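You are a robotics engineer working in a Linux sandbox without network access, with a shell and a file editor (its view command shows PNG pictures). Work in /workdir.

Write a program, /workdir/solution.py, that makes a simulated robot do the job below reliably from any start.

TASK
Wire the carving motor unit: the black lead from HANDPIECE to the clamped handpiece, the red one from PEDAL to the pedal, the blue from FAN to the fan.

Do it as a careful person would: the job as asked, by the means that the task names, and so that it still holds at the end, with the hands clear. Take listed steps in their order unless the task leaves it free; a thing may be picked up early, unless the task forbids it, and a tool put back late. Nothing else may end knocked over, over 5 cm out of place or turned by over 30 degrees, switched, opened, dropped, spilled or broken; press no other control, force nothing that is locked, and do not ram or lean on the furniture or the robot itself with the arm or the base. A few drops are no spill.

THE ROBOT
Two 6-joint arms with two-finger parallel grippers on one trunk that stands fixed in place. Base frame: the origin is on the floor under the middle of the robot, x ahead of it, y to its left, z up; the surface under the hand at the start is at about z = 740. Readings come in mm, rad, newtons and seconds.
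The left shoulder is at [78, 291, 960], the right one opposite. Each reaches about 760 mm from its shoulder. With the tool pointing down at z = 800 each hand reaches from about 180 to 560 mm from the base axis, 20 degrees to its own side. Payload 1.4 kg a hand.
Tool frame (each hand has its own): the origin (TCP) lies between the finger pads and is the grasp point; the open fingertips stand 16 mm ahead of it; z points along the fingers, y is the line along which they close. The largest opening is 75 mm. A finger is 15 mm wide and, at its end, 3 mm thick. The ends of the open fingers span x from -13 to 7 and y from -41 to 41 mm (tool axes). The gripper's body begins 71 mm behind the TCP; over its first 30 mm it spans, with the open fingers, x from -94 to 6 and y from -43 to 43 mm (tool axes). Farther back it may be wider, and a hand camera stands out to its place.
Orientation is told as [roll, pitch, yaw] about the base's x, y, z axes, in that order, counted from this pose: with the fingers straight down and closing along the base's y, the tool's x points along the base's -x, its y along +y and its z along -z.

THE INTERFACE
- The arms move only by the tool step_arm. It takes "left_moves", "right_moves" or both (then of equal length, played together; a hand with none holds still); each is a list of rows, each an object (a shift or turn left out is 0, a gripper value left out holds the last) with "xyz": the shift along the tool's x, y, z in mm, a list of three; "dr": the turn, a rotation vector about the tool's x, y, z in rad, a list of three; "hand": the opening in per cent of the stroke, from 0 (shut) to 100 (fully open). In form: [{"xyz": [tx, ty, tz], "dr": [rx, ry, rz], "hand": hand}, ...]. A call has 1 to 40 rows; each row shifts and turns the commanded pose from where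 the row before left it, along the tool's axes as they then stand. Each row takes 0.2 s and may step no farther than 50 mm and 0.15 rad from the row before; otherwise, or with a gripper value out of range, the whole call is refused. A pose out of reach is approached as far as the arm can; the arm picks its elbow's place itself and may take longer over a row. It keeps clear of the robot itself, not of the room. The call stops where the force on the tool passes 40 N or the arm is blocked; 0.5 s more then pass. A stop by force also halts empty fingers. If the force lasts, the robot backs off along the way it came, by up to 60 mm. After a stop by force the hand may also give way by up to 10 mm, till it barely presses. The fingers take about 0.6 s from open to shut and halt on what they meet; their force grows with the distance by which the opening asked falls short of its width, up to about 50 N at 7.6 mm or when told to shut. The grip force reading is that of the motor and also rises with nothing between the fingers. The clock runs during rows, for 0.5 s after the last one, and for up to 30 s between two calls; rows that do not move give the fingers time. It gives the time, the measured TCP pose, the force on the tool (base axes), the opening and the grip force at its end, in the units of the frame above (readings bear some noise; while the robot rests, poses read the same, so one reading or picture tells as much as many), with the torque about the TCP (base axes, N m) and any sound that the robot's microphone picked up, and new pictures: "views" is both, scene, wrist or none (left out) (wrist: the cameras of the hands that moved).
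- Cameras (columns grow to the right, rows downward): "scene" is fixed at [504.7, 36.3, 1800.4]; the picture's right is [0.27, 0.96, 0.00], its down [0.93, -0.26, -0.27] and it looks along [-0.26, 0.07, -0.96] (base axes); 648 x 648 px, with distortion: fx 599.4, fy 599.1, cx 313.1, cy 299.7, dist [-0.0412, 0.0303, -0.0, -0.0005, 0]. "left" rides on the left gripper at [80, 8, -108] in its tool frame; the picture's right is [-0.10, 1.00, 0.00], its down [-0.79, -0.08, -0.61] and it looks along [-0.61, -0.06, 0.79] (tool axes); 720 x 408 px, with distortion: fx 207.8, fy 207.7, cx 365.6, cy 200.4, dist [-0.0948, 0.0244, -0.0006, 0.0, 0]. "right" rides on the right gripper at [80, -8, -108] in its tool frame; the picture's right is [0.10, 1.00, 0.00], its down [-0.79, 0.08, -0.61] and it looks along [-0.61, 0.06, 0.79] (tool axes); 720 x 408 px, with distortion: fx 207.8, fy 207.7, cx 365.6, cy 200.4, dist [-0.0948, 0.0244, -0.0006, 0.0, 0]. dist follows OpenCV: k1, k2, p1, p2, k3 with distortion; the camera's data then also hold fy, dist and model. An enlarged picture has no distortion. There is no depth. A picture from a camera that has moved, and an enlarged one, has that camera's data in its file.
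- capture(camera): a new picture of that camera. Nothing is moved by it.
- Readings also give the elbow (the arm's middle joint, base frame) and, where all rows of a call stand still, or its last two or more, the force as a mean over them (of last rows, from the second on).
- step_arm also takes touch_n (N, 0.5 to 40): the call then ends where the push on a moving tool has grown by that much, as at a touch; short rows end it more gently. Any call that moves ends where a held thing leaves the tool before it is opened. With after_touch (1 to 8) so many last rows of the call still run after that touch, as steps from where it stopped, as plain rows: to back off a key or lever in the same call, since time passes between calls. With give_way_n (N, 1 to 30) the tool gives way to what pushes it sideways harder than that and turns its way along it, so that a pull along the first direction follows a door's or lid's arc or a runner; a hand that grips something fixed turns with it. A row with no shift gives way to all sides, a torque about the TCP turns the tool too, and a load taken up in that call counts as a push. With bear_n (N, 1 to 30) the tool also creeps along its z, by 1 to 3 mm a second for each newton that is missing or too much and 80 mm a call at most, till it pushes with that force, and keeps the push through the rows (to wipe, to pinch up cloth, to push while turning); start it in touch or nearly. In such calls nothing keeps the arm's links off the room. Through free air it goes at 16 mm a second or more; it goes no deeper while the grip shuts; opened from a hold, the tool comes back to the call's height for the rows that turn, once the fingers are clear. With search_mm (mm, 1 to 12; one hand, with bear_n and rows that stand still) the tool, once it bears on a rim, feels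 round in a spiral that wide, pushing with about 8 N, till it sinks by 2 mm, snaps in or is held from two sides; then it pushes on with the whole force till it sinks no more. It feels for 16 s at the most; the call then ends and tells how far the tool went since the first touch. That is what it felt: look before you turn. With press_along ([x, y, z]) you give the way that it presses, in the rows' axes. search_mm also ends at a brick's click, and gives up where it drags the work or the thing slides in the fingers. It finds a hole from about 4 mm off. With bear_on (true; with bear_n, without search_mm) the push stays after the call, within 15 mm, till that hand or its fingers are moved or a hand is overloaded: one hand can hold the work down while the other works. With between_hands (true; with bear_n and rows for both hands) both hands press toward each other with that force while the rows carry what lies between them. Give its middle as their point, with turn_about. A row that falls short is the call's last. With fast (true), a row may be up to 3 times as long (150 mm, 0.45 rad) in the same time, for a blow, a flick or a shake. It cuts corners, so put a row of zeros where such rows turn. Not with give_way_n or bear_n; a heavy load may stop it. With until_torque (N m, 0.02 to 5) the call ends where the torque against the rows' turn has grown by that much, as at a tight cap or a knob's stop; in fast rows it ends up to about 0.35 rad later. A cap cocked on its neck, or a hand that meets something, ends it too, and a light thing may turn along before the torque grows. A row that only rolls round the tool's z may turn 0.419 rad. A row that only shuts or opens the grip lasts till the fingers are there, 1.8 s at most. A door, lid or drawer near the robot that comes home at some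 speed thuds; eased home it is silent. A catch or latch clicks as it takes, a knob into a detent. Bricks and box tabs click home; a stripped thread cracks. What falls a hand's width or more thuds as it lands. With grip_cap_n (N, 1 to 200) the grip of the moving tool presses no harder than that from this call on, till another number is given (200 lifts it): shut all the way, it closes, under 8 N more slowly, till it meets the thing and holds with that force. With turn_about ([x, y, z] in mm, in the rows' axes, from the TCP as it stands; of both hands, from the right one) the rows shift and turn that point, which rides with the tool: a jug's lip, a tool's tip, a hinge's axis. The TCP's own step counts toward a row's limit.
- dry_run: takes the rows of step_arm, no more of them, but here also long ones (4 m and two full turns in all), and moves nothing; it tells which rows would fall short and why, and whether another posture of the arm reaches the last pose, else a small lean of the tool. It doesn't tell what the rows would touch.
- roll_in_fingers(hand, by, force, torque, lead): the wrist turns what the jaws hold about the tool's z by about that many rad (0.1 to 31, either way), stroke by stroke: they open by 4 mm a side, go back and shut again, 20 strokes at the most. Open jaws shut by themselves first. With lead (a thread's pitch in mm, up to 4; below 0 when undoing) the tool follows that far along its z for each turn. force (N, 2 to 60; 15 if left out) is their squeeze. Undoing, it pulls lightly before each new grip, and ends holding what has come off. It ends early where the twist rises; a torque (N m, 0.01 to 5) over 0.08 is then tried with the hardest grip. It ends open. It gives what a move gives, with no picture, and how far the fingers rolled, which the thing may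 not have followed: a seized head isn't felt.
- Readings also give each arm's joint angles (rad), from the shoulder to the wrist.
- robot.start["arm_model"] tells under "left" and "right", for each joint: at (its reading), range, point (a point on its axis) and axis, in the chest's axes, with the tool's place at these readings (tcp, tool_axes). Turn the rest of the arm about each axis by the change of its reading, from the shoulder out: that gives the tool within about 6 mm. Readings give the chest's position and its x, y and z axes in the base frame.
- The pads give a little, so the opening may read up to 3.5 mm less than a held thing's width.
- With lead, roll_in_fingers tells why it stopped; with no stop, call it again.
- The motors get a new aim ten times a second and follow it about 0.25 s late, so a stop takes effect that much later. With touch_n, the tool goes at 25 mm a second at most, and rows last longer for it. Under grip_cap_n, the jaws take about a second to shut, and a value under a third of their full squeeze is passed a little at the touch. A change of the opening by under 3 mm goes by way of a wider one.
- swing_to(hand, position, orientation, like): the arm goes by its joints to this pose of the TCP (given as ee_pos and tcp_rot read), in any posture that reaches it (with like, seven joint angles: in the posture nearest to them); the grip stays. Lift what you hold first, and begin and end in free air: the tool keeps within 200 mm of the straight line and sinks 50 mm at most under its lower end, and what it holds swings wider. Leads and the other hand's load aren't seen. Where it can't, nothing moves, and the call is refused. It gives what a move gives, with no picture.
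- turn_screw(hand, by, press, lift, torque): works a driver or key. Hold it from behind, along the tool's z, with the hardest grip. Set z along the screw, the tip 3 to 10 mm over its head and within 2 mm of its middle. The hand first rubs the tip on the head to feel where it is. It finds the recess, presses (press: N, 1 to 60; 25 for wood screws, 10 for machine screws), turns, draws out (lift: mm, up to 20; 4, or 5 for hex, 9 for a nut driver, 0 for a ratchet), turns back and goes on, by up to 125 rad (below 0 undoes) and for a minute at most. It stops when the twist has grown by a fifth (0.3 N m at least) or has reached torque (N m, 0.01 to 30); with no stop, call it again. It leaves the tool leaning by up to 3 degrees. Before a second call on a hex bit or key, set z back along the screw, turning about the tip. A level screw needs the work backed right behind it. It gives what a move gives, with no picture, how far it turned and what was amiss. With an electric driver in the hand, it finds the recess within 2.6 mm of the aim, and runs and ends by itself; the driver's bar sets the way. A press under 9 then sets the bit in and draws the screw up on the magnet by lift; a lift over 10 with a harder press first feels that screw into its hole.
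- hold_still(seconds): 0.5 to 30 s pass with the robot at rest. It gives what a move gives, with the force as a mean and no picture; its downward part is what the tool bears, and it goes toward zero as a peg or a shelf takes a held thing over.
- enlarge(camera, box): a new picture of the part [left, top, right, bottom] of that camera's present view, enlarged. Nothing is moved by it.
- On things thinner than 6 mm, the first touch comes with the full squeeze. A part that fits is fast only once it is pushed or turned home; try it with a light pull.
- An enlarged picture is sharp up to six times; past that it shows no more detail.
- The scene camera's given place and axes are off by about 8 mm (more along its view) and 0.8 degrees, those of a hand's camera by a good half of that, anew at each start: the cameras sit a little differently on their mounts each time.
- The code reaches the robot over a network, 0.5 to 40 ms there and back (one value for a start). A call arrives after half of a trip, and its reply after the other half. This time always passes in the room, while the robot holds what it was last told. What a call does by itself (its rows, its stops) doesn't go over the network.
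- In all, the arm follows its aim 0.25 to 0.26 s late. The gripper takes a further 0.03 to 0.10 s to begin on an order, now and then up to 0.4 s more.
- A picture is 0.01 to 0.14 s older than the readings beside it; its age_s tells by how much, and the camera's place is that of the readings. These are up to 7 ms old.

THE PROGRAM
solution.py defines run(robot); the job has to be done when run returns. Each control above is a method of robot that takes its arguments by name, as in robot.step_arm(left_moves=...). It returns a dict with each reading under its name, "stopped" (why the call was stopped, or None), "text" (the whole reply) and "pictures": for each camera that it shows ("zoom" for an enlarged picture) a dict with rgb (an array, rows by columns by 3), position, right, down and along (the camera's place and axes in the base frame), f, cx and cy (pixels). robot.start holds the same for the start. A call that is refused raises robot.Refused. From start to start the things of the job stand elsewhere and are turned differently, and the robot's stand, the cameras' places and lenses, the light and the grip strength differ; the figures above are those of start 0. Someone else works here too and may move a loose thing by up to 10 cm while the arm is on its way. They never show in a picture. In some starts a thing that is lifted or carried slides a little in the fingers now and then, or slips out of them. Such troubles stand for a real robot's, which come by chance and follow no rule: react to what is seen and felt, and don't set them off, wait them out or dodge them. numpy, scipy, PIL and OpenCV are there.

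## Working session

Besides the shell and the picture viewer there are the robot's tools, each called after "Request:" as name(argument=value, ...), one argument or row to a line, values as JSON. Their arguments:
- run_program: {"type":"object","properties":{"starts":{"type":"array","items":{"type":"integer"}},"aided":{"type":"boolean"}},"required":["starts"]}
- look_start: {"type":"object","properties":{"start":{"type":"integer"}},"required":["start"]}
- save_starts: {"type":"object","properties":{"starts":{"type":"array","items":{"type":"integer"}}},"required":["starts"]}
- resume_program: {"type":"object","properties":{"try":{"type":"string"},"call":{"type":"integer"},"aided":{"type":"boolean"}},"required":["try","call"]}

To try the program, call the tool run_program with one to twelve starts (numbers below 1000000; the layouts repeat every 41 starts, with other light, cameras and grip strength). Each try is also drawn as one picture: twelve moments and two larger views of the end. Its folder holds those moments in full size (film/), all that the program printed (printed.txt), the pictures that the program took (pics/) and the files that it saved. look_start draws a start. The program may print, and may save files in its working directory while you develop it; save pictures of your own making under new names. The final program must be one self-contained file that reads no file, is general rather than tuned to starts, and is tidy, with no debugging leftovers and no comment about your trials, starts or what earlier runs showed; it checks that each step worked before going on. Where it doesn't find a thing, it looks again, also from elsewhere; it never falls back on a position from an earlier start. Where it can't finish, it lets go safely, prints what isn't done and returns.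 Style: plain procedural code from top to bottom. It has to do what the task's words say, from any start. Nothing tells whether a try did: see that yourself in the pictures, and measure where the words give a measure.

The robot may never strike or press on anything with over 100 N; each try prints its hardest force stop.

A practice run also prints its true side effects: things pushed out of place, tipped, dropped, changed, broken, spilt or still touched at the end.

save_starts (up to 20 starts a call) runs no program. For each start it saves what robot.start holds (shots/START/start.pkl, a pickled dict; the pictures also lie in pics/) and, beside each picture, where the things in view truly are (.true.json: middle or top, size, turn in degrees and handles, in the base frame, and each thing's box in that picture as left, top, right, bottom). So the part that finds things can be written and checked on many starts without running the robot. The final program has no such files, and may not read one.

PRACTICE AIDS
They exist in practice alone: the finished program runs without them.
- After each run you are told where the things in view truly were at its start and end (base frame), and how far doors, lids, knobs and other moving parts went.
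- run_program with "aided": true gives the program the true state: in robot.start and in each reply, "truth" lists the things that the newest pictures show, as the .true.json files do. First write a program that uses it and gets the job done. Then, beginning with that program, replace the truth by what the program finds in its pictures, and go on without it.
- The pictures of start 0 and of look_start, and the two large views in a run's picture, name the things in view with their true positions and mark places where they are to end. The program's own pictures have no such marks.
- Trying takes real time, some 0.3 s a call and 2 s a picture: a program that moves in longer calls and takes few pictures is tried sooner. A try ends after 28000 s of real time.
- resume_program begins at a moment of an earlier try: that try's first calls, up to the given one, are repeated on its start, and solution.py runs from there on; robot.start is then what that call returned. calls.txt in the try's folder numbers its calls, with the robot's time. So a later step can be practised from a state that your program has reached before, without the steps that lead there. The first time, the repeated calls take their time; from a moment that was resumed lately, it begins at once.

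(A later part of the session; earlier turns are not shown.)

```bash
cd /workdir && cat src/b_calib.py src/c_sockets.py
```

```text
# ---------------------------------------------------------------- calibration

def note_edges(hand):
    """Record the straight edges in view; most run along an axis of the bench frame."""
    picture = shoot(hand)
    grey = (255 * (cv2.cvtColor(picture["rgb"], cv2.COLOR_RGB2GRAY) / 255) ** 0.7).astype(np.uint8)
    segments = cv2.createLineSegmentDetector().detect(grey)[0]
    if segments is None:
        return
    starts, ends = segments[:, 0, :2], segments[:, 0, 2:]
    lengths = np.linalg.norm(ends - starts, axis=1)
    middles = (starts + ends) / 2 - [picture["cx"], picture["cy"]]
    on_gripper = (middles[:, 1] > -35) & (np.abs(middles[:, 0]) < 150)
    keep = ~on_gripper & (lengths > 14)
    if keep.any():
        normals = unit(np.cross(to_rays(picture, starts[keep]), to_rays(picture, ends[keep])))
        state["edges"][hand].append((picture["angles"], normals, np.hypot(0.006, 0.35 / lengths[keep])))


def note_fingertips(hand):
    """Record where the camera sees its own open fingertips, dark against the wall."""
    half = finger_gap(hand) / 2 + 1.3
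    tcp, axes = tool_pose(hand)
    picture = shoot(hand, tcp + corners([TIP_X, 0, TIP_Z], [0, half + 20, 25]) @ axes.T)
    camera = mount(hand)
    for side in (1, -1):
        tip = np.array([TIP_X, side * half, TIP_Z])
        points = grid(tip, camera[1][:, 1], np.arange(-15, 15, 0.2), Y, np.arange(-15, 15, 0.2))
        grey = cv2.GaussianBlur(sample(picture, points, camera)[0].mean(2), (0, 0), 1)
        labels, _ = ndimage.label(grey < (np.percentile(grey[-5:], 5) + np.median(grey)) / 2)
        finger = (labels == labels[-1, grey[-1].argmin()]) & (labels > 0)
        rows, columns = np.nonzero(finger)
        if len(rows) and rows.min() > 0 and finger[rows.min():rows.min() + 6].sum(1).max() < 30:
            seen = points[rows.min(), int(round(columns[rows < rows.min() + 6].mean()))]
            state["tips"][hand].append((tip, unit(seen - camera[0]) @ camera[1]))


def misfit(hand, errors, sockets, edges):
    """How badly the arm's errors and the socket places explain what this hand saw and touched."""
    parts = [errors / ERROR_SPREAD]
    angles, index, normals, directions, weights = edges
    _, axes = camera_poses(hand, angles, errors)
    parts.append(np.einsum("ni,nij,nj->n", directions, axes[index], normals) * weights)
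    place, camera = mount(hand, errors)
    parts += [(unit(tip - place) - camera @ ray) / 0.002 for tip, ray in state["tips"][hand]]
    if state["sightings"][hand]:
        names, angles, rays = zip(*state["sightings"][hand])
        places, axes = camera_poses(hand, np.array(angles), errors)
        away = np.array([sockets[name] for name in names]) - places
        reach = np.linalg.norm(away, axis=1, keepdims=True)
        parts.append(((away - reach * np.einsum("nij,nj->ni", axes, rays)) / (0.3 + 0.003 * reach)).ravel())
    for angles, gap in state["touches"][hand]:
        tcp, axes, _, _ = chain(hand, angles, errors)
        parts.append(tcp[:, 2] - tip_depth(axes, gap) - BENCH)
    return np.concatenate(parts)


def matched_edges(hand, slack):
    """Give each recorded edge the bench axis it best runs along, and a weight."""
    angles, normals, spreads = zip(*state["edges"][hand])
    index = np.repeat(np.arange(len(angles)), [len(part) for part in normals])
    normals, spread = np.vstack(normals), np.hypot(np.concatenate(spreads), slack)
    off = np.abs(np.einsum("nij,nj->ni", camera_poses(hand, np.array(angles))[1][index], normals))
    weights = 0.5 / spread / (1 + (off.min(1) / spread / 1.5) ** 2)
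    return np.array(angles), index, normals, np.eye(3)[off.argmin(1)], weights


def calibrate(slacks=(0,)):
    """Fit both arms' errors and the socket places to all that was recorded."""
    names = list(state["sockets"])
    heights = [BENCH + SOCKET_HEIGHT[name] for name in names]

    def unpack(values):
        return dict(zip(SIDE, values[:36].reshape(2, 18) * ERROR_SPREAD)), dict(zip(names, values[36:].reshape(-1, 3)))

    def residuals(values, edges):
        errors, sockets = unpack(values)
        return np.concatenate([misfit(hand, errors[hand], sockets, edges[hand]) for hand in SIDE]
                              + [(values[38::3] - heights) / 1.0])

    for slack in slacks:
        values = np.concatenate([state["errors"][hand] / ERROR_SPREAD for hand in SIDE] + list(state["sockets"].values()))
        edges = {hand: matched_edges(hand, slack) for hand in SIDE}
        fit = least_squares(residuals, values, args=(edges,), loss="soft_l1", f_scale=2, max_nfev=40, ftol=1e-4)
        state["errors"], state["sockets"] = unpack(fit.x)


def look_round(hand):
    """Let the hand see its fingertips and the room's edges from several postures."""
    side = SIDE[hand]
    travel(hand, np.array([330, side * 130, BENCH + 240]), attitude(55), gap=STROKE)
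    note_fingertips(hand)
    travel(hand, np.array([300, side * 80, BENCH + 170]), attitude(35, -side * 80), gap=OPEN)
    note_edges(hand)
    travel(hand, np.array([300, side * 380, BENCH + 190]), attitude(22, side * 65))
    note_edges(hand)
    park(hand)
    note_edges(hand)


def touch_bench(hand):
    """Feel the bench's height with the fingertips at a spot that is free of leads."""
    low, high = state["bench"]
    spots = grid(BENCH * Z, X, np.arange(low[0] + 30, high[0], 15), Y, np.arange(low[1] + 40, high[1] - 40, 20)).reshape(-1, 3)
    axes = attitude(25)
    places = spots - axes @ [TIP_X, 0, TIP_Z]
    merit = np.minimum(room_from_leads(spots), 35) - np.abs(spots[:, 1] - SIDE[hand] * 120) / 30
    merit[~usable(hand, places, np.tile(axes, (len(spots), 1, 1)), 15)] = -np.inf
    if np.isfinite(merit.max()):
        place = places[merit.argmax()]
        travel(hand, place + 20 * Z, axes, gap=OPEN)
        for depth in (9, 15, 21):
            move(hand, place - depth * Z, axes, pace=6)
            if tool_pose(hand)[0][2] > place[2] - depth + 5:
                state["touches"][hand].append((state["angles"][hand], finger_gap(hand)))
                break
    park(hand)
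    calibrate()


# ---------------------------------------------------------------- sockets

def ring_mean(image, inner, outer):
    """Mean over a ring (radii in pixels) round each pixel."""
    span = np.arange(-int(outer), int(outer) + 1)
    radius = np.hypot(span[:, None], span)
    kernel = ((radius >= inner) & (radius <= outer)).astype(np.float32)
    return cv2.filter2D(image, -1, kernel / kernel.sum())


def find_holes(picture, middle, half_width, half_height, cell):
    """Dark holes in even surroundings on the upright plane through middle, best first: (score, place, kind)."""
    points = grid(middle, Z, np.arange(-half_height - 14, half_height + 14, cell),
                  Y, np.arange(-half_width - 14, half_width + 14, cell))
    colours, shown = sample(picture, points)
    grey = colours[..., :2].mean(2)
    around = ring_mean(grey, 5 / cell, 8.3 / cell)
    uneven = np.sqrt(np.maximum(ring_mean(cv2.blur(grey, (3, 3)) ** 2, 5 / cell, 8.3 / cell) - around ** 2, 0))
    darkness = around - ring_mean(grey, 0, 2.6 / cell)
    score = darkness / (uneven + 0.04 * around + 0.5) * (ring_mean(shown.astype(np.float32), 0, 12 / cell) > 0.99)
    edge = int(14 / cell)
    peaks = (score > 3) & (score == ndimage.maximum_filter(score, edge))
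    holes = []
    for row, column in np.argwhere(peaks[edge:-edge, edge:-edge]) + edge:
        near = np.s_[row - edge:row + edge + 1, column - edge:column + edge + 1]
        radius = np.linalg.norm(points[near] - points[row, column], axis=2)
        weights = np.clip((around[row, column] - grey[near]) / darkness[row, column], 0.3, 0.7) - 0.3
        place = np.average(points[near][radius < 4.5], axis=0, weights=weights[radius < 4.5])
        red, _, blue = colours[near][(radius > 5) & (radius < 8)].mean(0)
        ringed = np.median(grey[near][(radius > 11.7) & (radius < 13)]) < 0.82 * around[row, column]
        holes.append((score[row, column], place, "fan" if blue < 0.3 * red else "ring" if ringed else "handpiece"))
    return sorted(holes, key=lambda hole: -hole[0])


def sweep_for_sockets(picture):
    """The sockets in a picture, each placed where its ray comes down to a socket's height."""
    eye, _ = viewpoint(picture)
    found = []
    for x in np.arange(eye[0] + 140, eye[0] + 480, 28):
        for _, seen, kind in find_holes(picture, np.array([x, eye[1], BENCH + 35]), 300, 26, 0.7):
            place = eye + (seen - eye) * (BENCH + SOCKET_HEIGHT.get(kind, 35) - eye[2]) / (seen[2] - eye[2])
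            found += [hole for hole in find_holes(picture, place, 3, 3, 0.35)[:1] if hole[2] == kind]
    found.sort(key=lambda hole: -hole[0])
    return [(*hole, picture) for index, hole in enumerate(found)
            if all(abs(hole[1][1] - better[1][1]) > 25 for better in found[:index])]


def label_ink(picture, socket):
    """How much lettering stands over a socket of the unit; it grows with the length of the word."""
    grey = sample(picture, grid(socket, Z, np.arange(17, 35, 0.5), Y, np.arange(-32, 32, 0.5)))[0].mean(2)
    return (cv2.morphologyEx(grey, cv2.MORPH_TOPHAT, np.ones((9, 9))) > 0.35 * np.median(grey)).any(0).mean()


def name_sockets(holes):
    """Group the holes of several pictures into the six sockets, by name; None unless all are there."""
    groups = []
    for hole in sorted(holes, key=lambda hole: -hole[0]):
        same = [group for group in groups if (np.abs(group[0][1] - hole[1])[:2] < [60, 32]).all()]
        same[0].append(hole) if same else groups.append([hole])
    groups.sort(key=lambda group: -sum(hole[0] for hole in group))
    kinds = {kind: [group for group in groups if group[0][2] == kind] for kind in ("ring", "fan", "handpiece")}
    if len(kinds["ring"]) < 4 or not kinds["fan"] or not kinds["handpiece"]:
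        return None
    middle = np.median([group[0][1][1] for group in kinds["ring"][:4]])
    *panel, pedal = sorted(kinds["ring"][:4], key=lambda group: abs(group[0][1][1] - middle))
    panel.sort(key=lambda group: np.median([label_ink(picture, place) for _, place, _, picture in group]))
    words = sorted((pair[0] for pair in LEADS.values()), key=len)
    return dict(zip(words, panel), pedal=pedal, fan=kinds["fan"][0], handpiece=kinds["handpiece"][0])


def note_sighting(name, picture, place):
    eye, axes = viewpoint(picture)
    state["sightings"][picture["hand"]].append((name, picture["angles"], unit(place - eye) @ axes))


def sight_socket(hand, name):
    """Look closely at a socket; where this hand sees it from its present posture, or None."""
    picture = shoot(hand, corners(state["sockets"][name], [0, 35, 35]))
    holes = find_holes(picture, state["sockets"][name], 14, 14, 0.3)
    if not holes:
        return None
    note_sighting(name, picture, holes[0][1])
    calibrate()
    eye, axes = viewpoint(picture)
    ray = axes @ state["sightings"][hand][-1][2]
    return eye + ray * (state["sockets"][name][0] - eye[0]) / ray[0]


def survey_sockets(shift):
    """Look along the row of devices with each hand and place the six sockets; False if one isn't found."""
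    pictures = []
    for hand, side in SIDE.items():
        for y in (30, 190, 350):
            travel(hand, np.array([312, side * y, BENCH + 170]) + shift, attitude(42), gap=OPEN)
            note_edges(hand)
            pictures.append(shoot(hand, corners([480, side * y, BENCH + 40], [110, 170, 30])))
        park(hand)
    state.update(sockets={}, sightings={hand: [] for hand in SIDE})
    calibrate((0.08, 0.05, 0.03, 0.015, 0.005, 0))
    named = name_sockets([hole for picture in pictures for hole in sweep_for_sockets(picture)])
    if named is None:
        return False
    for name, holes in named.items():
        state["sockets"][name] = holes[0][1]
        for _, place, _, picture in holes:
            note_sighting(name, picture, place)
    calibrate((0, 0))
    return True
```

```bash
cd /workdir && cat src/d_plugs.py src/e_plan.py
```

```text
# ---------------------------------------------------------------- leads and plugs

def bench_view(picture, low, high, cell, height=PLUG_HALF[2]):
    """The picture laid on the bench between two corners: its points, and masks of wood and of each lead."""
    points = grid((BENCH + height) * Z, X, np.arange(low[0], high[0], cell), Y, np.arange(low[1], high[1], cell))
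    colours, shown = sample(picture, points)
    eye, axes = viewpoint(picture)
    rays = (points - eye) @ axes
    shown &= (rays[..., 1] < -0.15 * rays[..., 2]) | (np.abs(rays[..., 0]) > 0.75 * rays[..., 2])
    for box_low, box_high in device_boxes():
        if box_low[2] < BENCH:
            shown &= ~((points[..., 0] > box_low[0] + 8) & (points[..., 1] > box_low[1]) & (points[..., 1] < box_high[1]))
    bench = shown & on_bench(points)
    view = {"points": points, "cell": cell, "eye": eye, "shown": shown}
    if bench.sum() < 100:
        return dict(view, **{name: bench & False for name in ("wood", *LEADS)})
    tint = np.log(cv2.GaussianBlur(colours, (0, 0), 0.7) + 4)
    tint -= np.median(tint[bench], axis=0)
    plain = (bench & (np.abs(tint - tint[..., :1]).max(2) < 0.2))[..., None].astype(np.float32)
    window = (int(60 / cell),) * 2
    tint -= cv2.blur(tint * plain, window) / (cv2.blur(plain, window)[..., None] + 0.05)
    red, green, blue = tint.transpose(2, 0, 1)
    view["wood"] = shown & (np.abs(red - green) < 0.2) & (np.abs(red - blue) < 0.3) & (red > -0.5)
    shown &= on_bench(points, -2)
    view["red"] = shown & (red - green > 0.45)
    view["blue"] = shown & (blue - red > 0.9) & ((2 * blue - red > 1.15) | (blue - red > 1.6))
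    coloured = cv2.dilate(view["blue"].astype(np.uint8), disc(1.5 / cell)).astype(bool) | view["red"]
    view["black"] = shown & (2 * blue - 2.5 * red > 0.75) & (red < -0.35) & ~coloured
    return view


def on_bench(points, margin=0):
    low, high = state["bench"]
    return ((points[..., :2] > low + margin) & (points[..., :2] < high - margin)).all(-1)


def plug_pattern(view, middle, yaw):
    """What a plug should look like in the view: positive on its outline's inside, negative just outside."""
    reach = int(42 / view["cell"])
    axes = np.array([heading(yaw), heading(yaw + 90), Z])

    def outline(points):
        rays = middle + points @ axes - view["eye"]
        flat = view["eye"] + rays * (middle[2] - view["eye"][2]) / rays[:, 2:] - middle
        hull = cv2.convexHull(np.round((flat[:, 1::-1] / view["cell"] + reach) * 16).astype(np.int32))
        return cv2.fillConvexPoly(np.zeros((2 * reach + 1,) * 2, np.uint8), hull, 1, shift=4)

    body = outline(np.vstack([corners(0, PLUG_HALF - 2 + 2 * axis) for axis in np.eye(3)]))
    tail = outline(corners(-22 * X, [8, 2, 2])) & ~body
    band = cv2.dilate(body | outline(corners(22 * X, [4, 1, 1])), disc(4 / view["cell"]))
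    band &= ~body & ~outline(corners(-22 * X, [8, 4, 4]))
    return ((body + tail) / (body + tail).sum() - band / band.sum()).astype(np.float32)


def disc(radius):
    return cv2.getStructuringElement(cv2.MORPH_ELLIPSE, (2 * int(radius) + 1,) * 2)


def find_plugs(view, colour):
    """The plugs of a colour that lie in the view, best first."""
    others = np.any([view[other] for other in LEADS if other != colour], axis=0) | ~view["shown"]
    edge = int(56 / view["cell"])
    evidence = np.pad(view[colour] + 0.3 * others, edge, constant_values=0.3).astype(np.float32)
    filled = ring_mean(view[colour].astype(np.float32), 0, 9 / view["cell"])
    filled = cv2.GaussianBlur(filled, (0, 0), 3 / view["cell"])
    plugs = []
    for _ in range(8):
        row, column = np.unravel_index(filled.argmax(), filled.shape)
        if filled[row, column] < 0.45:
            break
        cv2.circle(filled, (int(column), int(row)), int(20 / view["cell"]), 0, -1)
        middle, patch = view["points"][row, column], evidence[row:row + 2 * edge + 1, column:column + 2 * edge + 1]

        def fit(yaw):
            scores = cv2.matchTemplate(patch, plug_pattern(view, middle, yaw), cv2.TM_CCORR)
            shift = (np.array(np.unravel_index(scores.argmax(), scores.shape)) - len(scores) // 2) * view["cell"]
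            return {"colour": colour, "score": scores.max(), "middle": middle + np.r_[shift, 0], "yaw": yaw}

        rough = max(map(fit, range(-180, 180, 12)), key=lambda plug: plug["score"])
        yaws = rough["yaw"] + np.arange(-12, 13, 1.5)
        scores = ndimage.gaussian_filter1d([fit(yaw)["score"] for yaw in yaws], 1.5, mode="nearest")
        plugs.append(fit(yaws[scores.argmax()]))
    return distinct([plug for plug in plugs if plug["score"] > 0.55])


def distinct(plugs):
    plugs = sorted(plugs, key=lambda plug: -plug["score"])
    return [plug for index, plug in enumerate(plugs)
            if all(np.linalg.norm(plug["middle"] - better["middle"]) > 22 for better in plugs[:index])]


def measure_bench(views):
    """The corners of the wooden bench top in front of the devices."""
    wood = np.any([view["wood"] for view in views], axis=0)
    spans = []
    for axis in (1, 0):
        counts = ndimage.median_filter(wood.sum(axis), 9)
        labels, _ = ndimage.label(counts > 0.4 * counts.max())
        spans.append(np.flatnonzero(labels == np.bincount(labels)[1:].argmax() + 1)[[0, -1]])
    low, high = views[0]["points"][tuple(spans)][:, :2]
    return low + 4, np.array([state["bench"][1][0], high[1] - 4])


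def note_view(view):
    """Bring the map of the leads up to date where the view shows the bench; give the loose plugs in it."""
    plugs = []
    for colour in LEADS:
        old = state["map"][colour]
        cells = (old - view["points"][0, 0, :2]).T / view["cell"]
        hidden = ndimage.map_coordinates(view["shown"].astype(np.uint8), cells, order=0) == 0
        thin = np.s_[::round(2 / view["cell"]), ::round(2 / view["cell"])]
        state["map"][colour] = np.vstack([old[hidden], view["points"][thin][view[colour][thin]][:, :2]])
        plugs += find_plugs(view, colour)
    seated = [state["sockets"][name] - 20 * X - view["eye"] for name in state["plugged"]]
    return [plug for plug in plugs
            if all(np.linalg.norm(np.cross(unit(plug["middle"] - view["eye"]), ray)) > 14 for ray in seated)]


def look_near(hand, middle, colour, reach=60):
    """Look closely at a spot of the bench; the plug of that colour nearest to it, or None."""
    picture = shoot(hand, corners(middle, [reach, reach, 0]))
    plugs = note_view(bench_view(picture, middle - 1.5 * reach, middle + 1.5 * reach, 0.5))
    plugs = [plug for plug in plugs if plug["colour"] == colour and np.linalg.norm(plug["middle"] - middle) < reach]
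    return min(plugs, key=lambda plug: np.linalg.norm(plug["middle"] - middle) - 100 * plug["score"], default=None)


def map_bench(shift=(0, 0, 0)):
    """Look down on the bench with each hand: which sockets are still filled, and the loose plugs by colour."""
    sockets = np.array(list(state["sockets"].values()))
    low, high = sockets.min(0) - [260, 220, 0], sockets.max(0) + [0, 260, 0]
    pictures = []
    for hand, side in SIDE.items():
        middle = np.array([np.median(sockets[:, 0]) - 105, (low[1] + high[1]) / 2 + side * 200, BENCH])
        travel(hand, middle + [-58, 0, 235] + shift, attitude(15, side * 5))
        pictures.append(shoot(hand, corners(middle, [120, 270, 0])))
        park(hand)
    if "bench" not in state:
        state["bench"] = low[:2] + [130, 220], high[:2] + [100, -260]
        state["bench"] = measure_bench([bench_view(picture, low, high, 1) for picture in pictures])
    for name, picture in itertools.product(sorted(state["plugged"]), pictures):
        if any(score > 5 for score, _, _ in find_holes(picture, state["sockets"][name], 8, 8, 0.5)):
            state["plugged"].discard(name)
    plugs = []
    for picture in pictures:
        view = bench_view(picture, low, high, 1)
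        plugs += [dict(plug, score=plug["score"] - abs(plug["middle"][1] - view["eye"][1]) / 2000) for plug in note_view(view)]
    return {colour: distinct([plug for plug in plugs if plug["colour"] == colour])[:len(set(pair) - state["plugged"])]
            for colour, pair in LEADS.items()}


# ---------------------------------------------------------------- planning

def room_from_leads(points, skip=None):
    """Distance on the bench from each point to the nearest lead, but for the one skipped."""
    mapped = np.vstack([[[9999, 9999]]] + [state["map"][colour] for colour in LEADS if colour != skip])
    return cKDTree(mapped).query(points[..., :2])[0]


def usable(hand, places, attitudes, margin, boxes=None):
    """Which of the tool poses the arm reaches with that much room round it."""
    angles, reached = postures(hand, places, attitudes)
    reached[reached] = clearance(hand, angles[reached], OPEN, boxes or obstacles()) > margin
    return reached


def grasp_poses(grasp, middles, yaws):
    """For plugs lying so: where the TCP grips each, where it first looks from, and the tool's axes."""
    frames = attitude(0, np.asarray(yaws) + grasp["flip"], grasp["roll"]) @ FINGERS_DOWN
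    axes = frames @ attitude(grasp["lean"])
    forward, up = frames[..., 0], frames[..., 2]
    height = grasp["lift"] + tip_depth(axes, 2 * PLUG_HALF[1]) - PLUG_HALF[2]
    places = middles - grasp["ahead"] * forward + up * (height / up[..., 2])[..., None]
    return places, places + 75 * up + max(0, 25 - 0.7 * grasp["lean"]) * forward, axes


def graspable(grasp, middles, yaws, margin=5):
    """Which of the plugs lying so can be gripped with that grasp."""
    places, overs, axes = grasp_poses(grasp, np.reshape(middles, (-1, 3)), np.atleast_1d(yaws))
    good = np.ones(len(places), bool)
    for share in (0, 1, 0.3, 0.6):
        if good.any():
            good[good] = usable(grasp["hand"], (places + share * (overs - places))[good], axes[good], margin)
    return good


def plugging_grasps(name):
    """The grasps with which a hand can press a plug home into the socket, best first."""
    socket, grasps = state["sockets"][name], []
    for hand in sorted(SIDE, key=lambda hand: -SIDE[hand] * socket[1]):
        for lean in (36, 44, 27, 48, 18):
            for ahead in (11, 14, 17):
                grasp = {"hand": hand, "lean": lean, "ahead": ahead, "roll": 0, "flip": 0, "lift": 0}
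                place, _, axes = grasp_poses(dict(grasp, lean=lean + NOSE_UP), socket - PLUG_HALF[0] * X, 0)
                if usable(hand, place + [[0, 0, 0], [-30, 0, 0], [-30, 0, 35]], [axes] * 3, 7).all():
                    grasps.append(grasp)
                    break
    return sorted(grasps, key=lambda grasp: grasp["ahead"])


def room_for_fingers(colour, middles, yaws):
    """Distance from the axis of each plug lying so to the other leads."""
    along = attitude(0, np.atleast_1d(yaws))[:, None, :, 0] * np.linspace(-16, 20, 7)[:, None]
    return room_from_leads(np.reshape(middles, (-1, 1, 3)) + along, colour).min(1)


def plan_plugging(plug, name):
    """A grasp that takes the plug from where it lies straight into the socket, or None."""
    if room_for_fingers(plug["colour"], plug["middle"], plug["yaw"])[0] < OPEN / 2 + 3:
        return None
    return next((grasp for grasp in plugging_grasps(name) if graspable(grasp, plug["middle"], plug["yaw"])[0]), None)


def shifting_grasps(plug):
    """The grasps that can lift the plug where it lies, with the fingertips above other leads: (cost, grasp)."""
    grasps = []
    for hand, lean, roll, flip in itertools.product(SIDE, (0, 15, 30, 45), (0, 12, -12, 24, -24), (0, 180)):
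        def crowding(offset):
            pads = grid(plug["middle"] + offset * heading(plug["yaw"] + flip), heading(plug["yaw"]), [-6, 0, 6],
                        heading(plug["yaw"] + 90), [-8, 0, 8])
            return abs(offset) + 6 * max(0, 5 - room_from_leads(pads, plug["colour"]).min())

        offset = min((0, -5, 5, -10, 10), key=crowding)
        grasp = {"hand": hand, "lean": lean, "ahead": 2 + lean / 10 - offset, "roll": roll, "flip": flip, "lift": 4 - abs(roll) / 8}
        grasps.append((crowding(offset) + 1.5 * abs(roll) + flip / 4 + abs(lean - 20) / 3, grasp))
    return sorted(grasps, key=lambda pair: pair[0])


def resting_spots(plug, name, anchor):
    """Where the plug might be laid down before its socket: middles, headings and costs."""
    socket, (low, _) = state["sockets"][name], state["bench"]
    side = np.sign(socket[1] - state["sockets"][partner(name)][1])
    spots = np.array(list(itertools.product(np.arange(socket[0] - 55, low[0] + 40, -15), socket[1] + np.arange(-100, 101, 20),
                                            [BENCH + PLUG_HALF[2]], side * np.array([0, 20, 40, 60, 80]))))
    spots = spots[on_bench(spots, 40)]
    middles, yaws = spots[:, :3], spots[:, 3]
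    fits = np.zeros((2, len(spots)), bool)
    for grasp in plugging_grasps(name):
        for fit, spring in zip(fits, (0, 20)):
            if not fit.all():
                fit[~fit] = graspable(grasp, middles[~fit], yaws[~fit] + side * spring, 10)
    costs = (60 * (~fits).sum(0) + 4 * np.maximum(0, 35 - room_for_fingers(plug["colour"], middles, yaws))
             + np.linalg.norm(middles - socket + 100 * X, axis=1) / 6 + np.abs(yaws - side * 45) / 4
             + 150 * np.array([bool(sockets_between(y, name, 45)) for y in middles[:, 1]]))
    if anchor is not None:
        costs += 5 * np.maximum(0, np.linalg.norm(middles - anchor, axis=1) - LEAD_REACH)
    return middles, yaws, costs


def plan_shift(plug, name, anchor):
    """How to lay the plug where it can be gripped for its socket: (grasp, middle, yaw), or None."""
    middles, yaws, costs = resting_spots(plug, name, anchor)
    best, least = None, np.inf
    for cost, grasp in shifting_grasps(plug):
        hopeful = np.flatnonzero(costs + cost < least)
        if len(hopeful) and graspable(grasp, plug["middle"], plug["yaw"])[0]:
            hopeful = hopeful[graspable(grasp, middles[hopeful], yaws[hopeful], 8)]
            if len(hopeful):
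                spot = hopeful[costs[hopeful].argmin()]
                best, least = (grasp, middles[spot], yaws[spot]), cost + costs[spot]
    return best


def partner(name):
    return next(pair[1 - pair.index(name)] for pair in LEADS.values() if name in pair)


def sockets_between(y, name, margin):
    """The sockets under whose leads a plug at y would be trapped, away from both sockets of its own lead."""
    own = [state["sockets"][end][1] for end in (name, partner(name))]
    return [other for other, place in state["sockets"].items()
            if y - margin < place[1] < min(own) or max(own) < place[1] < y + margin]


def assign_plugs(loose):
    """Which loose plug is to go into which free socket: the shortest ways in all."""
    assigned = {}
    for colour, pair in LEADS.items():
        free = [name for name in pair if name not in state["plugged"]]
        choices = [dict(zip(names, loose[colour])) for names in itertools.permutations(free, len(loose[colour]))]
        assigned.update(min(choices, key=lambda choice: sum(np.sum((plug["middle"] - state["sockets"][name]) ** 2)
                                                            for name, plug in choice.items())))
    return assigned
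```

```bash
cd /workdir && cat src/f_handle.py src/y_setup.py src/z_main.py src/dev.py src/devtrace.py
```

```text
# ---------------------------------------------------------------- handling

def holds_plug(hand):
    return abs(finger_gap(hand) - 2 * PLUG_HALF[1] + 0.5) < 2.5


def let_go(hand, rise):
    """Open the fingers and draw the hand away by rise."""
    set_gap(hand, OPEN)
    place, axes = tool_pose(hand)
    move(hand, place + rise, axes, pace=15)


def pick(plug, grasp):
    """Grip the plug.  Gives its middle and direction in the tool frame, or None with the hand empty."""
    hand = grasp["hand"]
    for _ in range(3):
        _, over, axes = grasp_poses(grasp, plug["middle"], plug["yaw"])
        travel(hand, over, axes, gap=OPEN)
        expected, plug = plug, look_near(hand, plug["middle"], plug["colour"])
        if plug is None or not graspable(grasp, plug["middle"], plug["yaw"], 1)[0]:
            return None
        if np.linalg.norm(plug["middle"] - expected["middle"]) < 15 and heading(plug["yaw"]) @ heading(expected["yaw"]) > 0.96:
            break
    else:
        return None
    place, over, axes = grasp_poses(grasp, plug["middle"], plug["yaw"])
    move(hand, place + 0.3 * (over - place), axes, pace=15)
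    move(hand, place - (0 if grasp["lift"] else 4) * Z, axes, pace=6, rest=3)
    set_gap(hand, 0)
    if not holds_plug(hand):
        let_go(hand, over - place)
        return None
    tcp, axes = tool_pose(hand)
    middle = plug["middle"].copy()
    if not grasp["lift"]:
        middle[2] = tcp[2] - tip_depth(axes, finger_gap(hand)) + PLUG_HALF[2]
        state["touches"][hand].append((state["angles"][hand], finger_gap(hand)))
    move(hand, over, axes, pace=15)
    if not holds_plug(hand):
        move(hand, place + 8 * Z, axes, pace=15)
        let_go(hand, over - place)
        return None
    return (middle - tcp) @ axes * [1, 0, 1], unit(heading(plug["yaw"]) @ axes * [1, 0, 1])


def lay_down(grasp, colour, middle, yaw):
    """Lay the held plug on the bench and see how it has come to lie; None if it isn't there."""
    hand = grasp["hand"]
    place, over, axes = grasp_poses(grasp, middle, yaw)
    travel(hand, over, axes, pace=25)
    if holds_plug(hand):
        move(hand, place - Z, axes, pace=12)
        let_go(hand, over - place)
    return look_near(hand, middle, colour)


def line_up(hand, tip, target, axes):
    """Glide the pin's tip along the socket's axis to the target; gives how far beside it the tip ends."""
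    offset = np.zeros(3)
    for _ in range(4):
        place = target + offset - axes @ tip
        follow(hand, line_path(hand, [(place - 16 * X, axes), (place, axes)], 6), rest=4)
        tcp, now = tool_pose(hand)
        miss = (tcp + now @ tip - target) * [0, 1, 1]
        if np.linalg.norm(miss) < 1.5:
            break
        offset = np.clip(offset - 0.7 * miss, -6, 6)
    return miss


def press_home(hand, force, search):
    """Press the held plug along the socket's axis, feeling for the hole; True if it snapped in."""
    heard = len(state["sounds"])
    step(hand, [{}] * 10, bear_n=force, search_mm=search, press_along=(X @ state["aim"][hand][1]).tolist())
    return "snap" in state["sounds"][heard:].split("pop")[-1]


def plug_in(hand, name, grip):
    """Carry the held plug to the socket and press it in; True once it has snapped in and is let go."""
    middle, direction = grip
    tip = middle + (PLUG_HALF[0] + PIN) * direction
    axes = attitude(np.degrees(np.arctan2(direction[2], -direction[0])) + NOSE_UP)
    for aside in (0, 25, -25):
        travel(hand, state["sockets"][name] + [-20, aside, 35] - axes @ tip, axes, pace=25)
        socket = sight_socket(hand, name) if holds_plug(hand) else None
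        if socket is not None or not holds_plug(hand):
            break
    for force, search in ((12, 5), (15, 8)):
        if socket is None or not holds_plug(hand):
            break
        line_up(hand, tip, socket - 5 * X, axes)
        if press_home(hand, force, search):
            state["plugged"].add(name)
            let_go(hand, np.array([-15, 0, 60]))
            return True
        move(hand, socket - 20 * X - axes @ tip, axes, pace=8)
    return False


def anchor_of(name, assigned):
    """Where the other end of the socket's lead is, if that is known."""
    other = partner(name)
    return state["sockets"][other] - 40 * X if other in state["plugged"] else assigned.get(other, {}).get("middle")


def shift(plug, name, anchor):
    """Lay the plug before its socket; gives it as it then lies, or None."""
    plan = plan_shift(plug, name, anchor)
    if plan is None:
        return None
    grasp, middle, yaw = plan
    plug = lay_down(grasp, plug["colour"], middle, yaw) if pick(plug, grasp) else None
    park(grasp["hand"])
    return plug


def connect(plug, name, anchor):
    """Take the plug into the socket, laying it elsewhere first if it can't be gripped for that as it lies."""
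    grasp = plan_plugging(plug, name)
    if grasp is None:
        plug = shift(plug, name, anchor)
        grasp = plug and plan_plugging(plug, name)
    if grasp is None:
        return
    hand, grip = grasp["hand"], pick(plug, grasp)
    if grip and not plug_in(hand, name, grip) and holds_plug(hand):
        middles, yaws, costs = resting_spots(plug, name, anchor)
        spot = np.argmin(costs + 1000 * ~graspable(grasp, middles, yaws, 8))
        lay_down(grasp, plug["colour"], middles[spot], yaws[spot])
    park(hand)


def prepare(robot):
    start = robot.start
    state.clear()
    state.update(robot=robot, angles={}, sounds="", sockets={}, plugged=set(), map={colour: np.zeros((0, 2)) for colour in LEADS})
    note(start)
    chest, chest_axes = np.array(start["chest position"]), np.array(start["chest axes"])
    for hand in SIDE:
        given = {key: np.array(value, float) for key, value in start["arm_model"][hand].items()}
        model = {"at": given["at"][JOINTS], "range": given["range"][JOINTS],
                 "point": chest + given["point"][JOINTS] @ chest_axes, "axis": unit(given["axis"][JOINTS] @ chest_axes),
                 "tcp": chest + given["tcp"] @ chest_axes, "tool": turn(turn_vector((given["tool_axes"] @ chest_axes).T))}
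        lens = start["pictures"][hand]
        tcp, axes = read_pose(hand)
        camera = turn(turn_vector(axes.T @ np.array([lens["right"], lens["down"], lens["along"]]).T))
        own = dict(model=model, lens=lens, mount=((lens["position"] - tcp) @ axes, camera), errors=np.zeros(18),
                   aim=(tcp, axes), aim_known=True, command=state["angles"][hand], lag=np.tile(FRICTION_LAG, (2, 1)),
                   edges=[], tips=[], sightings=[], touches=[])
        for key, value in own.items():
            state.setdefault(key, {})[hand] = value


def run(robot):
    prepare(robot)
    for hand in SIDE:
        park(hand)
    for hand in SIDE:
        look_round(hand)
    order = [name for pair in LEADS.values() for name in pair]
    if any(survey_sockets(np.array(offset)) for offset in VIEW_SHIFTS):
        map_bench()
        for hand in SIDE:
            touch_bench(hand)
        misses = 0
        for _ in range(ROUNDS):
            assigned = assign_plugs(map_bench(VIEW_SHIFTS[misses % len(VIEW_SHIFTS)]))
            free = [name for name in order if name not in state["plugged"]]
            if not free:
                break
            trapped = [name for name, plug in assigned.items() if free[0] in sockets_between(plug["middle"][1], name, 10)]
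            if trapped:
                shift(assigned[trapped[-1]], trapped[-1], anchor_of(trapped[-1], assigned))
            elif free[0] in assigned:
                connect(assigned[free[0]], free[0], anchor_of(free[0], assigned))
            else:
                misses += 1
    for name in order:
        if name not in state["plugged"]:
            print("Not done: no plug is in the socket", name)




# ================= development harness
import pickle as _pickle, time as _time, traceback as _tb, copy as _copy, sys as _sys
np.set_printoptions(precision=1, suppress=True, linewidth=200)
_LOG = []
_OUT = open('trace.txt', 'w')
def _say(*a): print(*a, file=_OUT, flush=True)
def _snap():
    return _copy.deepcopy({k: v for k, v in state.items() if k not in ('robot', 'lens', 'reply')})
class _Rec:
    def __init__(s, r): s.r = r; s.start = r.start; s.Refused = r.Refused; s.n = 0; s.truth = r.start.get('truth'); s.known = {t['name']: t for t in s.truth or []}
    def __getattr__(s, name):
        def f(**k):
            r = getattr(s.r, name)(**k); s.n += 1
            if r.get('pictures') and 'truth' in r: s.truth = r['truth']; s.known.update({t['name']: t for t in s.truth})
            _LOG.append(dict(kind='call', n=s.n, name=name, args=k, reply={a: b for a, b in r.items() if a != 'pictures'}, command=_copy.deepcopy(state.get('command')), errors=_copy.deepcopy(state.get('errors')), stack=[x.name for x in _tb.extract_stack()[-8:-1]]))
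            extra = [l for l in r['text'].split('\n') if not l.startswith(('time', 'left_', 'right_', 'chest', 'stops so far'))]
            if extra and name not in ('enlarge', 'capture'): _say('   #%d' % s.n, r.get('time'), [e[:170] for e in extra])
            return r
        return f
_shoot = shoot
def shoot(hand, points=None):
    p = _shoot(hand, points)
    d = dict(p); d['rgb'] = cv2.imencode('.png', p['rgb'])[1]
    _LOG.append(dict(kind='pic', n=state['robot'].n, by=_sys._getframe(1).f_code.co_name, pic=d, points=points, truth=state['robot'].truth, gap=finger_gap(hand), errors=_copy.deepcopy(state['errors']), sockets=_copy.deepcopy(state['sockets']), plugged=set(state['plugged'])))
    return p
def _short(v):
    if isinstance(v, np.ndarray):
        if v.shape == (3, 3): return 'att' + str(Rotation.from_matrix(v @ FINGERS_DOWN).as_euler('yxz', degrees=True).round())
        return str(v) if v.size < 8 else 'arr'
    if isinstance(v, dict): return 'pic' if 'rgb' in v else '{' + ','.join('%s:%s' % (k, _short(x)) for k, x in v.items()) + '}'
    if isinstance(v, (list, tuple)): return '(' + ', '.join(_short(x) for x in v) + ')'
    if isinstance(v, (float, np.floating)): return '%.2f' % v
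    return str(v)
def _trace(name):
    f = globals()[name]
    def g(*a, **k):
        r = f(*a, **k)
        _say('#%d t=%.0f %s(%s) -> %s' % (state['robot'].n, state['reply']['time'], name, ', '.join(x for x in a if isinstance(x, str)), _short(r)[:700]))
        if name in _AFTER: _AFTER[name](r, *a, **k)
        return r
    globals()[name] = g
_AFTER = {}
exec(open('/workdir/src/devtrace.py').read())
_run = run
def run(robot):
    t = _time.time(); c = _time.process_time()
    try: _run(_Rec(robot)); _verdict(state["robot"])
    except Exception: print(_tb.format_exc()[-600:]); _say(_tb.format_exc())
    print('real %.0f s, cpu %.0f s, pics %d' % (_time.time() - t, _time.process_time() - c, sum(e['kind'] == 'pic' for e in _LOG)))
    _pickle.dump(dict(start=robot.start, log=_LOG, state=_snap()), open('log.pkl', 'wb'))
def _true(colour, near):
    L = [t for t in state['robot'].truth or [] if t['name'] == colour + ' plug']
    return min(L, key=lambda t: np.linalg.norm(np.array(t['centre']) - near)) if L else None
def _after_look(r, hand, middle, colour, *a):
    t = _true(colour, middle)
    if t: _say('      true', t['centre'], t['tilt'], 'err', None if r is None else r['middle'] - t['centre'])
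def _after_sight(r, hand, name):
    tcp, axes = tool_pose(hand)
    t = _true([c for c, p in LEADS.items() if name in p][0], tcp)
    _say('      socket', state['sockets'][name], 'tcp', tcp, 'true plug', t and (t['centre'], t['tilt']))
def _after_press(r, hand, *a):
    _say('      pose', _short(tool_pose(hand)), 'gap', finger_gap(hand), 'force', state['reply'][hand + '_contact_force'])
def _after_gap(r, hand, gap):
    tcp, axes = tool_pose(hand)
    _say('      pose', _short((tcp, axes)), 'tip z %.1f' % (tcp[2] - tip_depth(axes, 14) - BENCH))
_AFTER.update(look_near=_after_look, sight_socket=_after_sight, press_home=_after_press, set_gap=_after_gap)
for _n in 'survey_sockets map_bench touch_bench look_near sight_socket plan_plugging plan_shift pick line_up press_home set_gap'.split(): _trace(_n)
def _verdict(robot):
    if not robot.truth: return
    exec([l for l in open('/workdir/off.py') if l.startswith('LAY')][0], globals())
    h = state['sockets']['HANDPIECE']; x0 = round((h[0] + 62.5 - 21) / 50) * 50 + 21; y0 = round((h[1] - 10) / 50) * 50 + 10
    T = dict(HANDPIECE=(x0-62.5,y0,780),PEDAL=(x0-62.5,y0-78,780),FAN=(x0-62.5,y0+78,780),handpiece=(x0-96.5,y0-210,785),pedal=(x0-72.5,y0-350,764),fan=(x0-47.5,y0+225,772))
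    d = {n: _true(c, T[n])['centre'] - np.array(T[n]) + [15, 0, 0] for c, p in LEADS.items() for n in p}
    _say('END', d); print('VERDICT', ' '.join(n + ('' if np.linalg.norm(v) < 4 else ':OUT') for n, v in d.items()))
```

```bash
cd /workdir && cat off.py pv.py src/x_resume.py src/x_exp.py; ls runs; ls
```

```text
import pickle,types,time,sys,glob,copy
_parts=sorted(glob.glob('/workdir/src/[a-w]_*.py'))+['/workdir/src/y_setup.py']
for _f in _parts: exec(compile(open(_f).read(),_f,'exec'))
np.set_printoptions(precision=1,suppress=True,linewidth=200)
LAY={0:(521,110),1:(521,-40),2:(571,160),3:(571,110),4:(571,-40),5:(521,10),6:(521,-40),7:(521,60),8:(521,10),9:(571,110),10:(621,-40),11:(521,-40),12:(621,160),13:(521,110),14:(621,210),15:(521,110),16:(571,160),17:(471,110),18:(571,110),19:(471,110)}
def true_sockets(s):
    x0,y0=LAY[s%41]
    return {k:np.array(v,float) for k,v in dict(HANDPIECE=(x0-62.5,y0,780),PEDAL=(x0-62.5,y0-78,780),FAN=(x0-62.5,y0+78,780),handpiece=(x0-96.5,y0-210,785),pedal=(x0-72.5,y0-350,764),fan=(x0-47.5,y0+225,772)).items()}
def load(run):
    d=pickle.load(open('/workdir/runs/%s/log.pkl'%run,'rb'))
    prepare(types.SimpleNamespace(start=d['start']))
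    state.update(d['state'])
    pics=[e for e in d['log'] if e['kind']=='pic']
    for e in pics: e['pic']['rgb']=cv2.imdecode(e['pic']['rgb'],-1)
    return d,pics
def save(ims,cols=1,name='/workdir/tmp/m.png',scale=1):
    ims=[np.clip(np.dstack([i]*3) if i.ndim==2 else i,0,255).astype(np.uint8) for i in ims]
    h=max(i.shape[0] for i in ims)+2;w=max(i.shape[1] for i in ims)+2
    M=np.zeros((h*((len(ims)+cols-1)//cols),w*cols,3),np.uint8)
    for k,i in enumerate(ims): M[k//cols*h:k//cols*h+i.shape[0],k%cols*w:k%cols*w+i.shape[1]]=i
    if scale!=1: M=cv2.resize(M,None,fx=scale,fy=scale,interpolation=cv2.INTER_AREA if scale<1 else cv2.INTER_NEAREST)
    cv2.imwrite(name,M[...,::-1])
def true_plugs(truth):
    return [(t['name'].split()[0],np.array(t['centre'])) for t in truth if t['name'].endswith('plug')]
def paint(view,pic,plugs=()):
    c=sample(pic,view['points'])[0]*(0.35+0.4*view['wood']+0.25*view['shown'])[...,None]
    c[view['red']]=(255,0,0);c[view['blue']]=(0,80,255);c[view['black']]=(0,160,0)
    c=np.ascontiguousarray(c)
    for p in plugs:
        px=lambda q:tuple(((q-view['points'][0,0])[1::-1]/view['cell']).round().astype(int).tolist())
        cv2.line(c,px(p['middle']),px(p['middle']+25*heading(p['yaw'])),(255,255,255),1); cv2.circle(c,px(p['middle']),2,(255,255,255),-1)
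    return c[::-1,::-1]
# pv.py run by cols scale [n ...]: pictures taken by a function
import sys
exec(open('off.py').read())
ims=[]
for run in sys.argv[1].split(','):
  d,pics=load(run)
  for e in pics:
    if (sys.argv[2]=='all' or e['by']==sys.argv[2]) and (len(sys.argv)<6 or str(e['n']) in sys.argv[5:]):
        im=np.ascontiguousarray((255*(e['pic']['rgb'][::-1,::-1]/255)**.75).astype(np.uint8)); cv2.putText(im,'%s #%d'%(run[4:],e['n']),(5,28),0,1,(255,255,0),2); ims.append(im)
save(ims[:24],int(sys.argv[3]),scale=float(sys.argv[4]))
import pickle, types
np.set_printoptions(precision=1, suppress=True, linewidth=200)
def restore(robot, run, n):
    d = pickle.load(open('/workdir/runs/%s/log.pkl' % run, 'rb'))
    prepare(types.SimpleNamespace(start=d['start']))
    state.update(d['state']); state['robot'] = robot
    for e in d['log']:
        if e['n'] > n: break
        if e['kind'] == 'pic': state.update(sockets=e['sockets'], plugged=e['plugged'])
        elif e['kind'] == 'call': state.update(errors=e['errors'], command=e['command'])
    for hand in SIDE:
        t, a, _, _ = chain(hand, state['command'][hand], np.zeros(18)); state['aim'][hand] = t[0], a[0]
    note(robot.start)
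def truth(hand, colour):
    r = state['robot'].capture(camera=hand)
    t = min([t for t in r['truth'] if t['name'] == colour + ' plug'], key=lambda t: np.linalg.norm(t['centre'] - tool_pose(hand)[0]))
    return t['centre'], t['tilt'], t['foot_top_z']
def show(hand, tip, socket):
    tcp, axes = tool_pose(hand); r = state['reply']
    print('tip', tcp + axes @ tip - socket, 'att', Rotation.from_matrix(axes @ FINGERS_DOWN).as_euler('yxz', degrees=True), 'dq', ((state['command'][hand] - state['angles'][hand]) * 1000).round(), r[hand + '_contact_force'], r[hand + '_ft_torque'], r.get('heard', ''), r['stopped'] or '')
def run(robot):
    restore(robot, '012_start0', 137); hand = 'right'
    tip = np.array([-4.8, 0, 15.3]) + 25 * np.array([-np.cos(np.radians(36)), 0, np.sin(np.radians(36))]) - 2.5*Z@attitude(36); socket = np.array([427.4, -103.2, 785.1])
    axes = attitude(37)
    K = np.array([80, 80, 80, 13, 10, 10.])
    def push(seq, off, lead, rest=2):
        seq=np.array(seq,float)
        q = postures(hand, socket + off + seq[:,:1] * X - axes @ tip, [axes]*len(seq))[0]
        tcp, ax, P, A = chain(hand, q)
        command(hand, q + lead + jacobian(tcp + ax @ tip, P, A)[:, 0] * seq[:,1:] / 1000 / K, rest=rest); print(seq[-1], end=' '); show(hand, tip, socket)
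    for off in ((0,-1.5,3),(0,-1.5,5),(0,-1.5,-2),(0,2,0),(0,-4.5,0),(0,-1.5,0)):
        off=np.array(off); print('off',off,line_up(hand, tip, socket + off - 4 * X, axes),truth(hand, 'black'))
        lead = state['command'][hand] - state['angles'][hand]
        push([(-2,0),(0,0),(2,1),(4,2),(5,3),(6,4),(6,5)],off,lead); print(truth(hand, 'black'))
        if off[1]!=-1.5 or off[2]: move(hand, socket - 20 * X - axes @ tip, axes, pace=8)
    for f in (8,10,12,14,16,18,20,23):
        push([(9,f-1),(10,f)],off,lead)
        if 'heard' in state['reply']: break
    print(truth(hand, 'black'))
002_start1
003_start0
004_start0
005_start0
006_start0
007_start0
008_start0
009_start0
010_start0
011_start0
011_start10
011_start12
011_start17
011_start5
011_start8
012_start0
012_start12
012_start17
012_start8
013_start0
014_start0
015_start0
build.sh
bx.sh
exp.py
exp_head.py
exp_head2.py
lib.py
mont.py
off.py
pics
pv.py
runs
shots
solution.py
src
start0
t1.py
t10.py
t11.py
t12.py
t13.py
t14.py
t15.py
t16.py
t17.py
t18.py
t19.py
t2.py
t3.py
t4.py
t5.py
t6.py
t7.py
t8.py
t9.py
tmp
tr.sh
```

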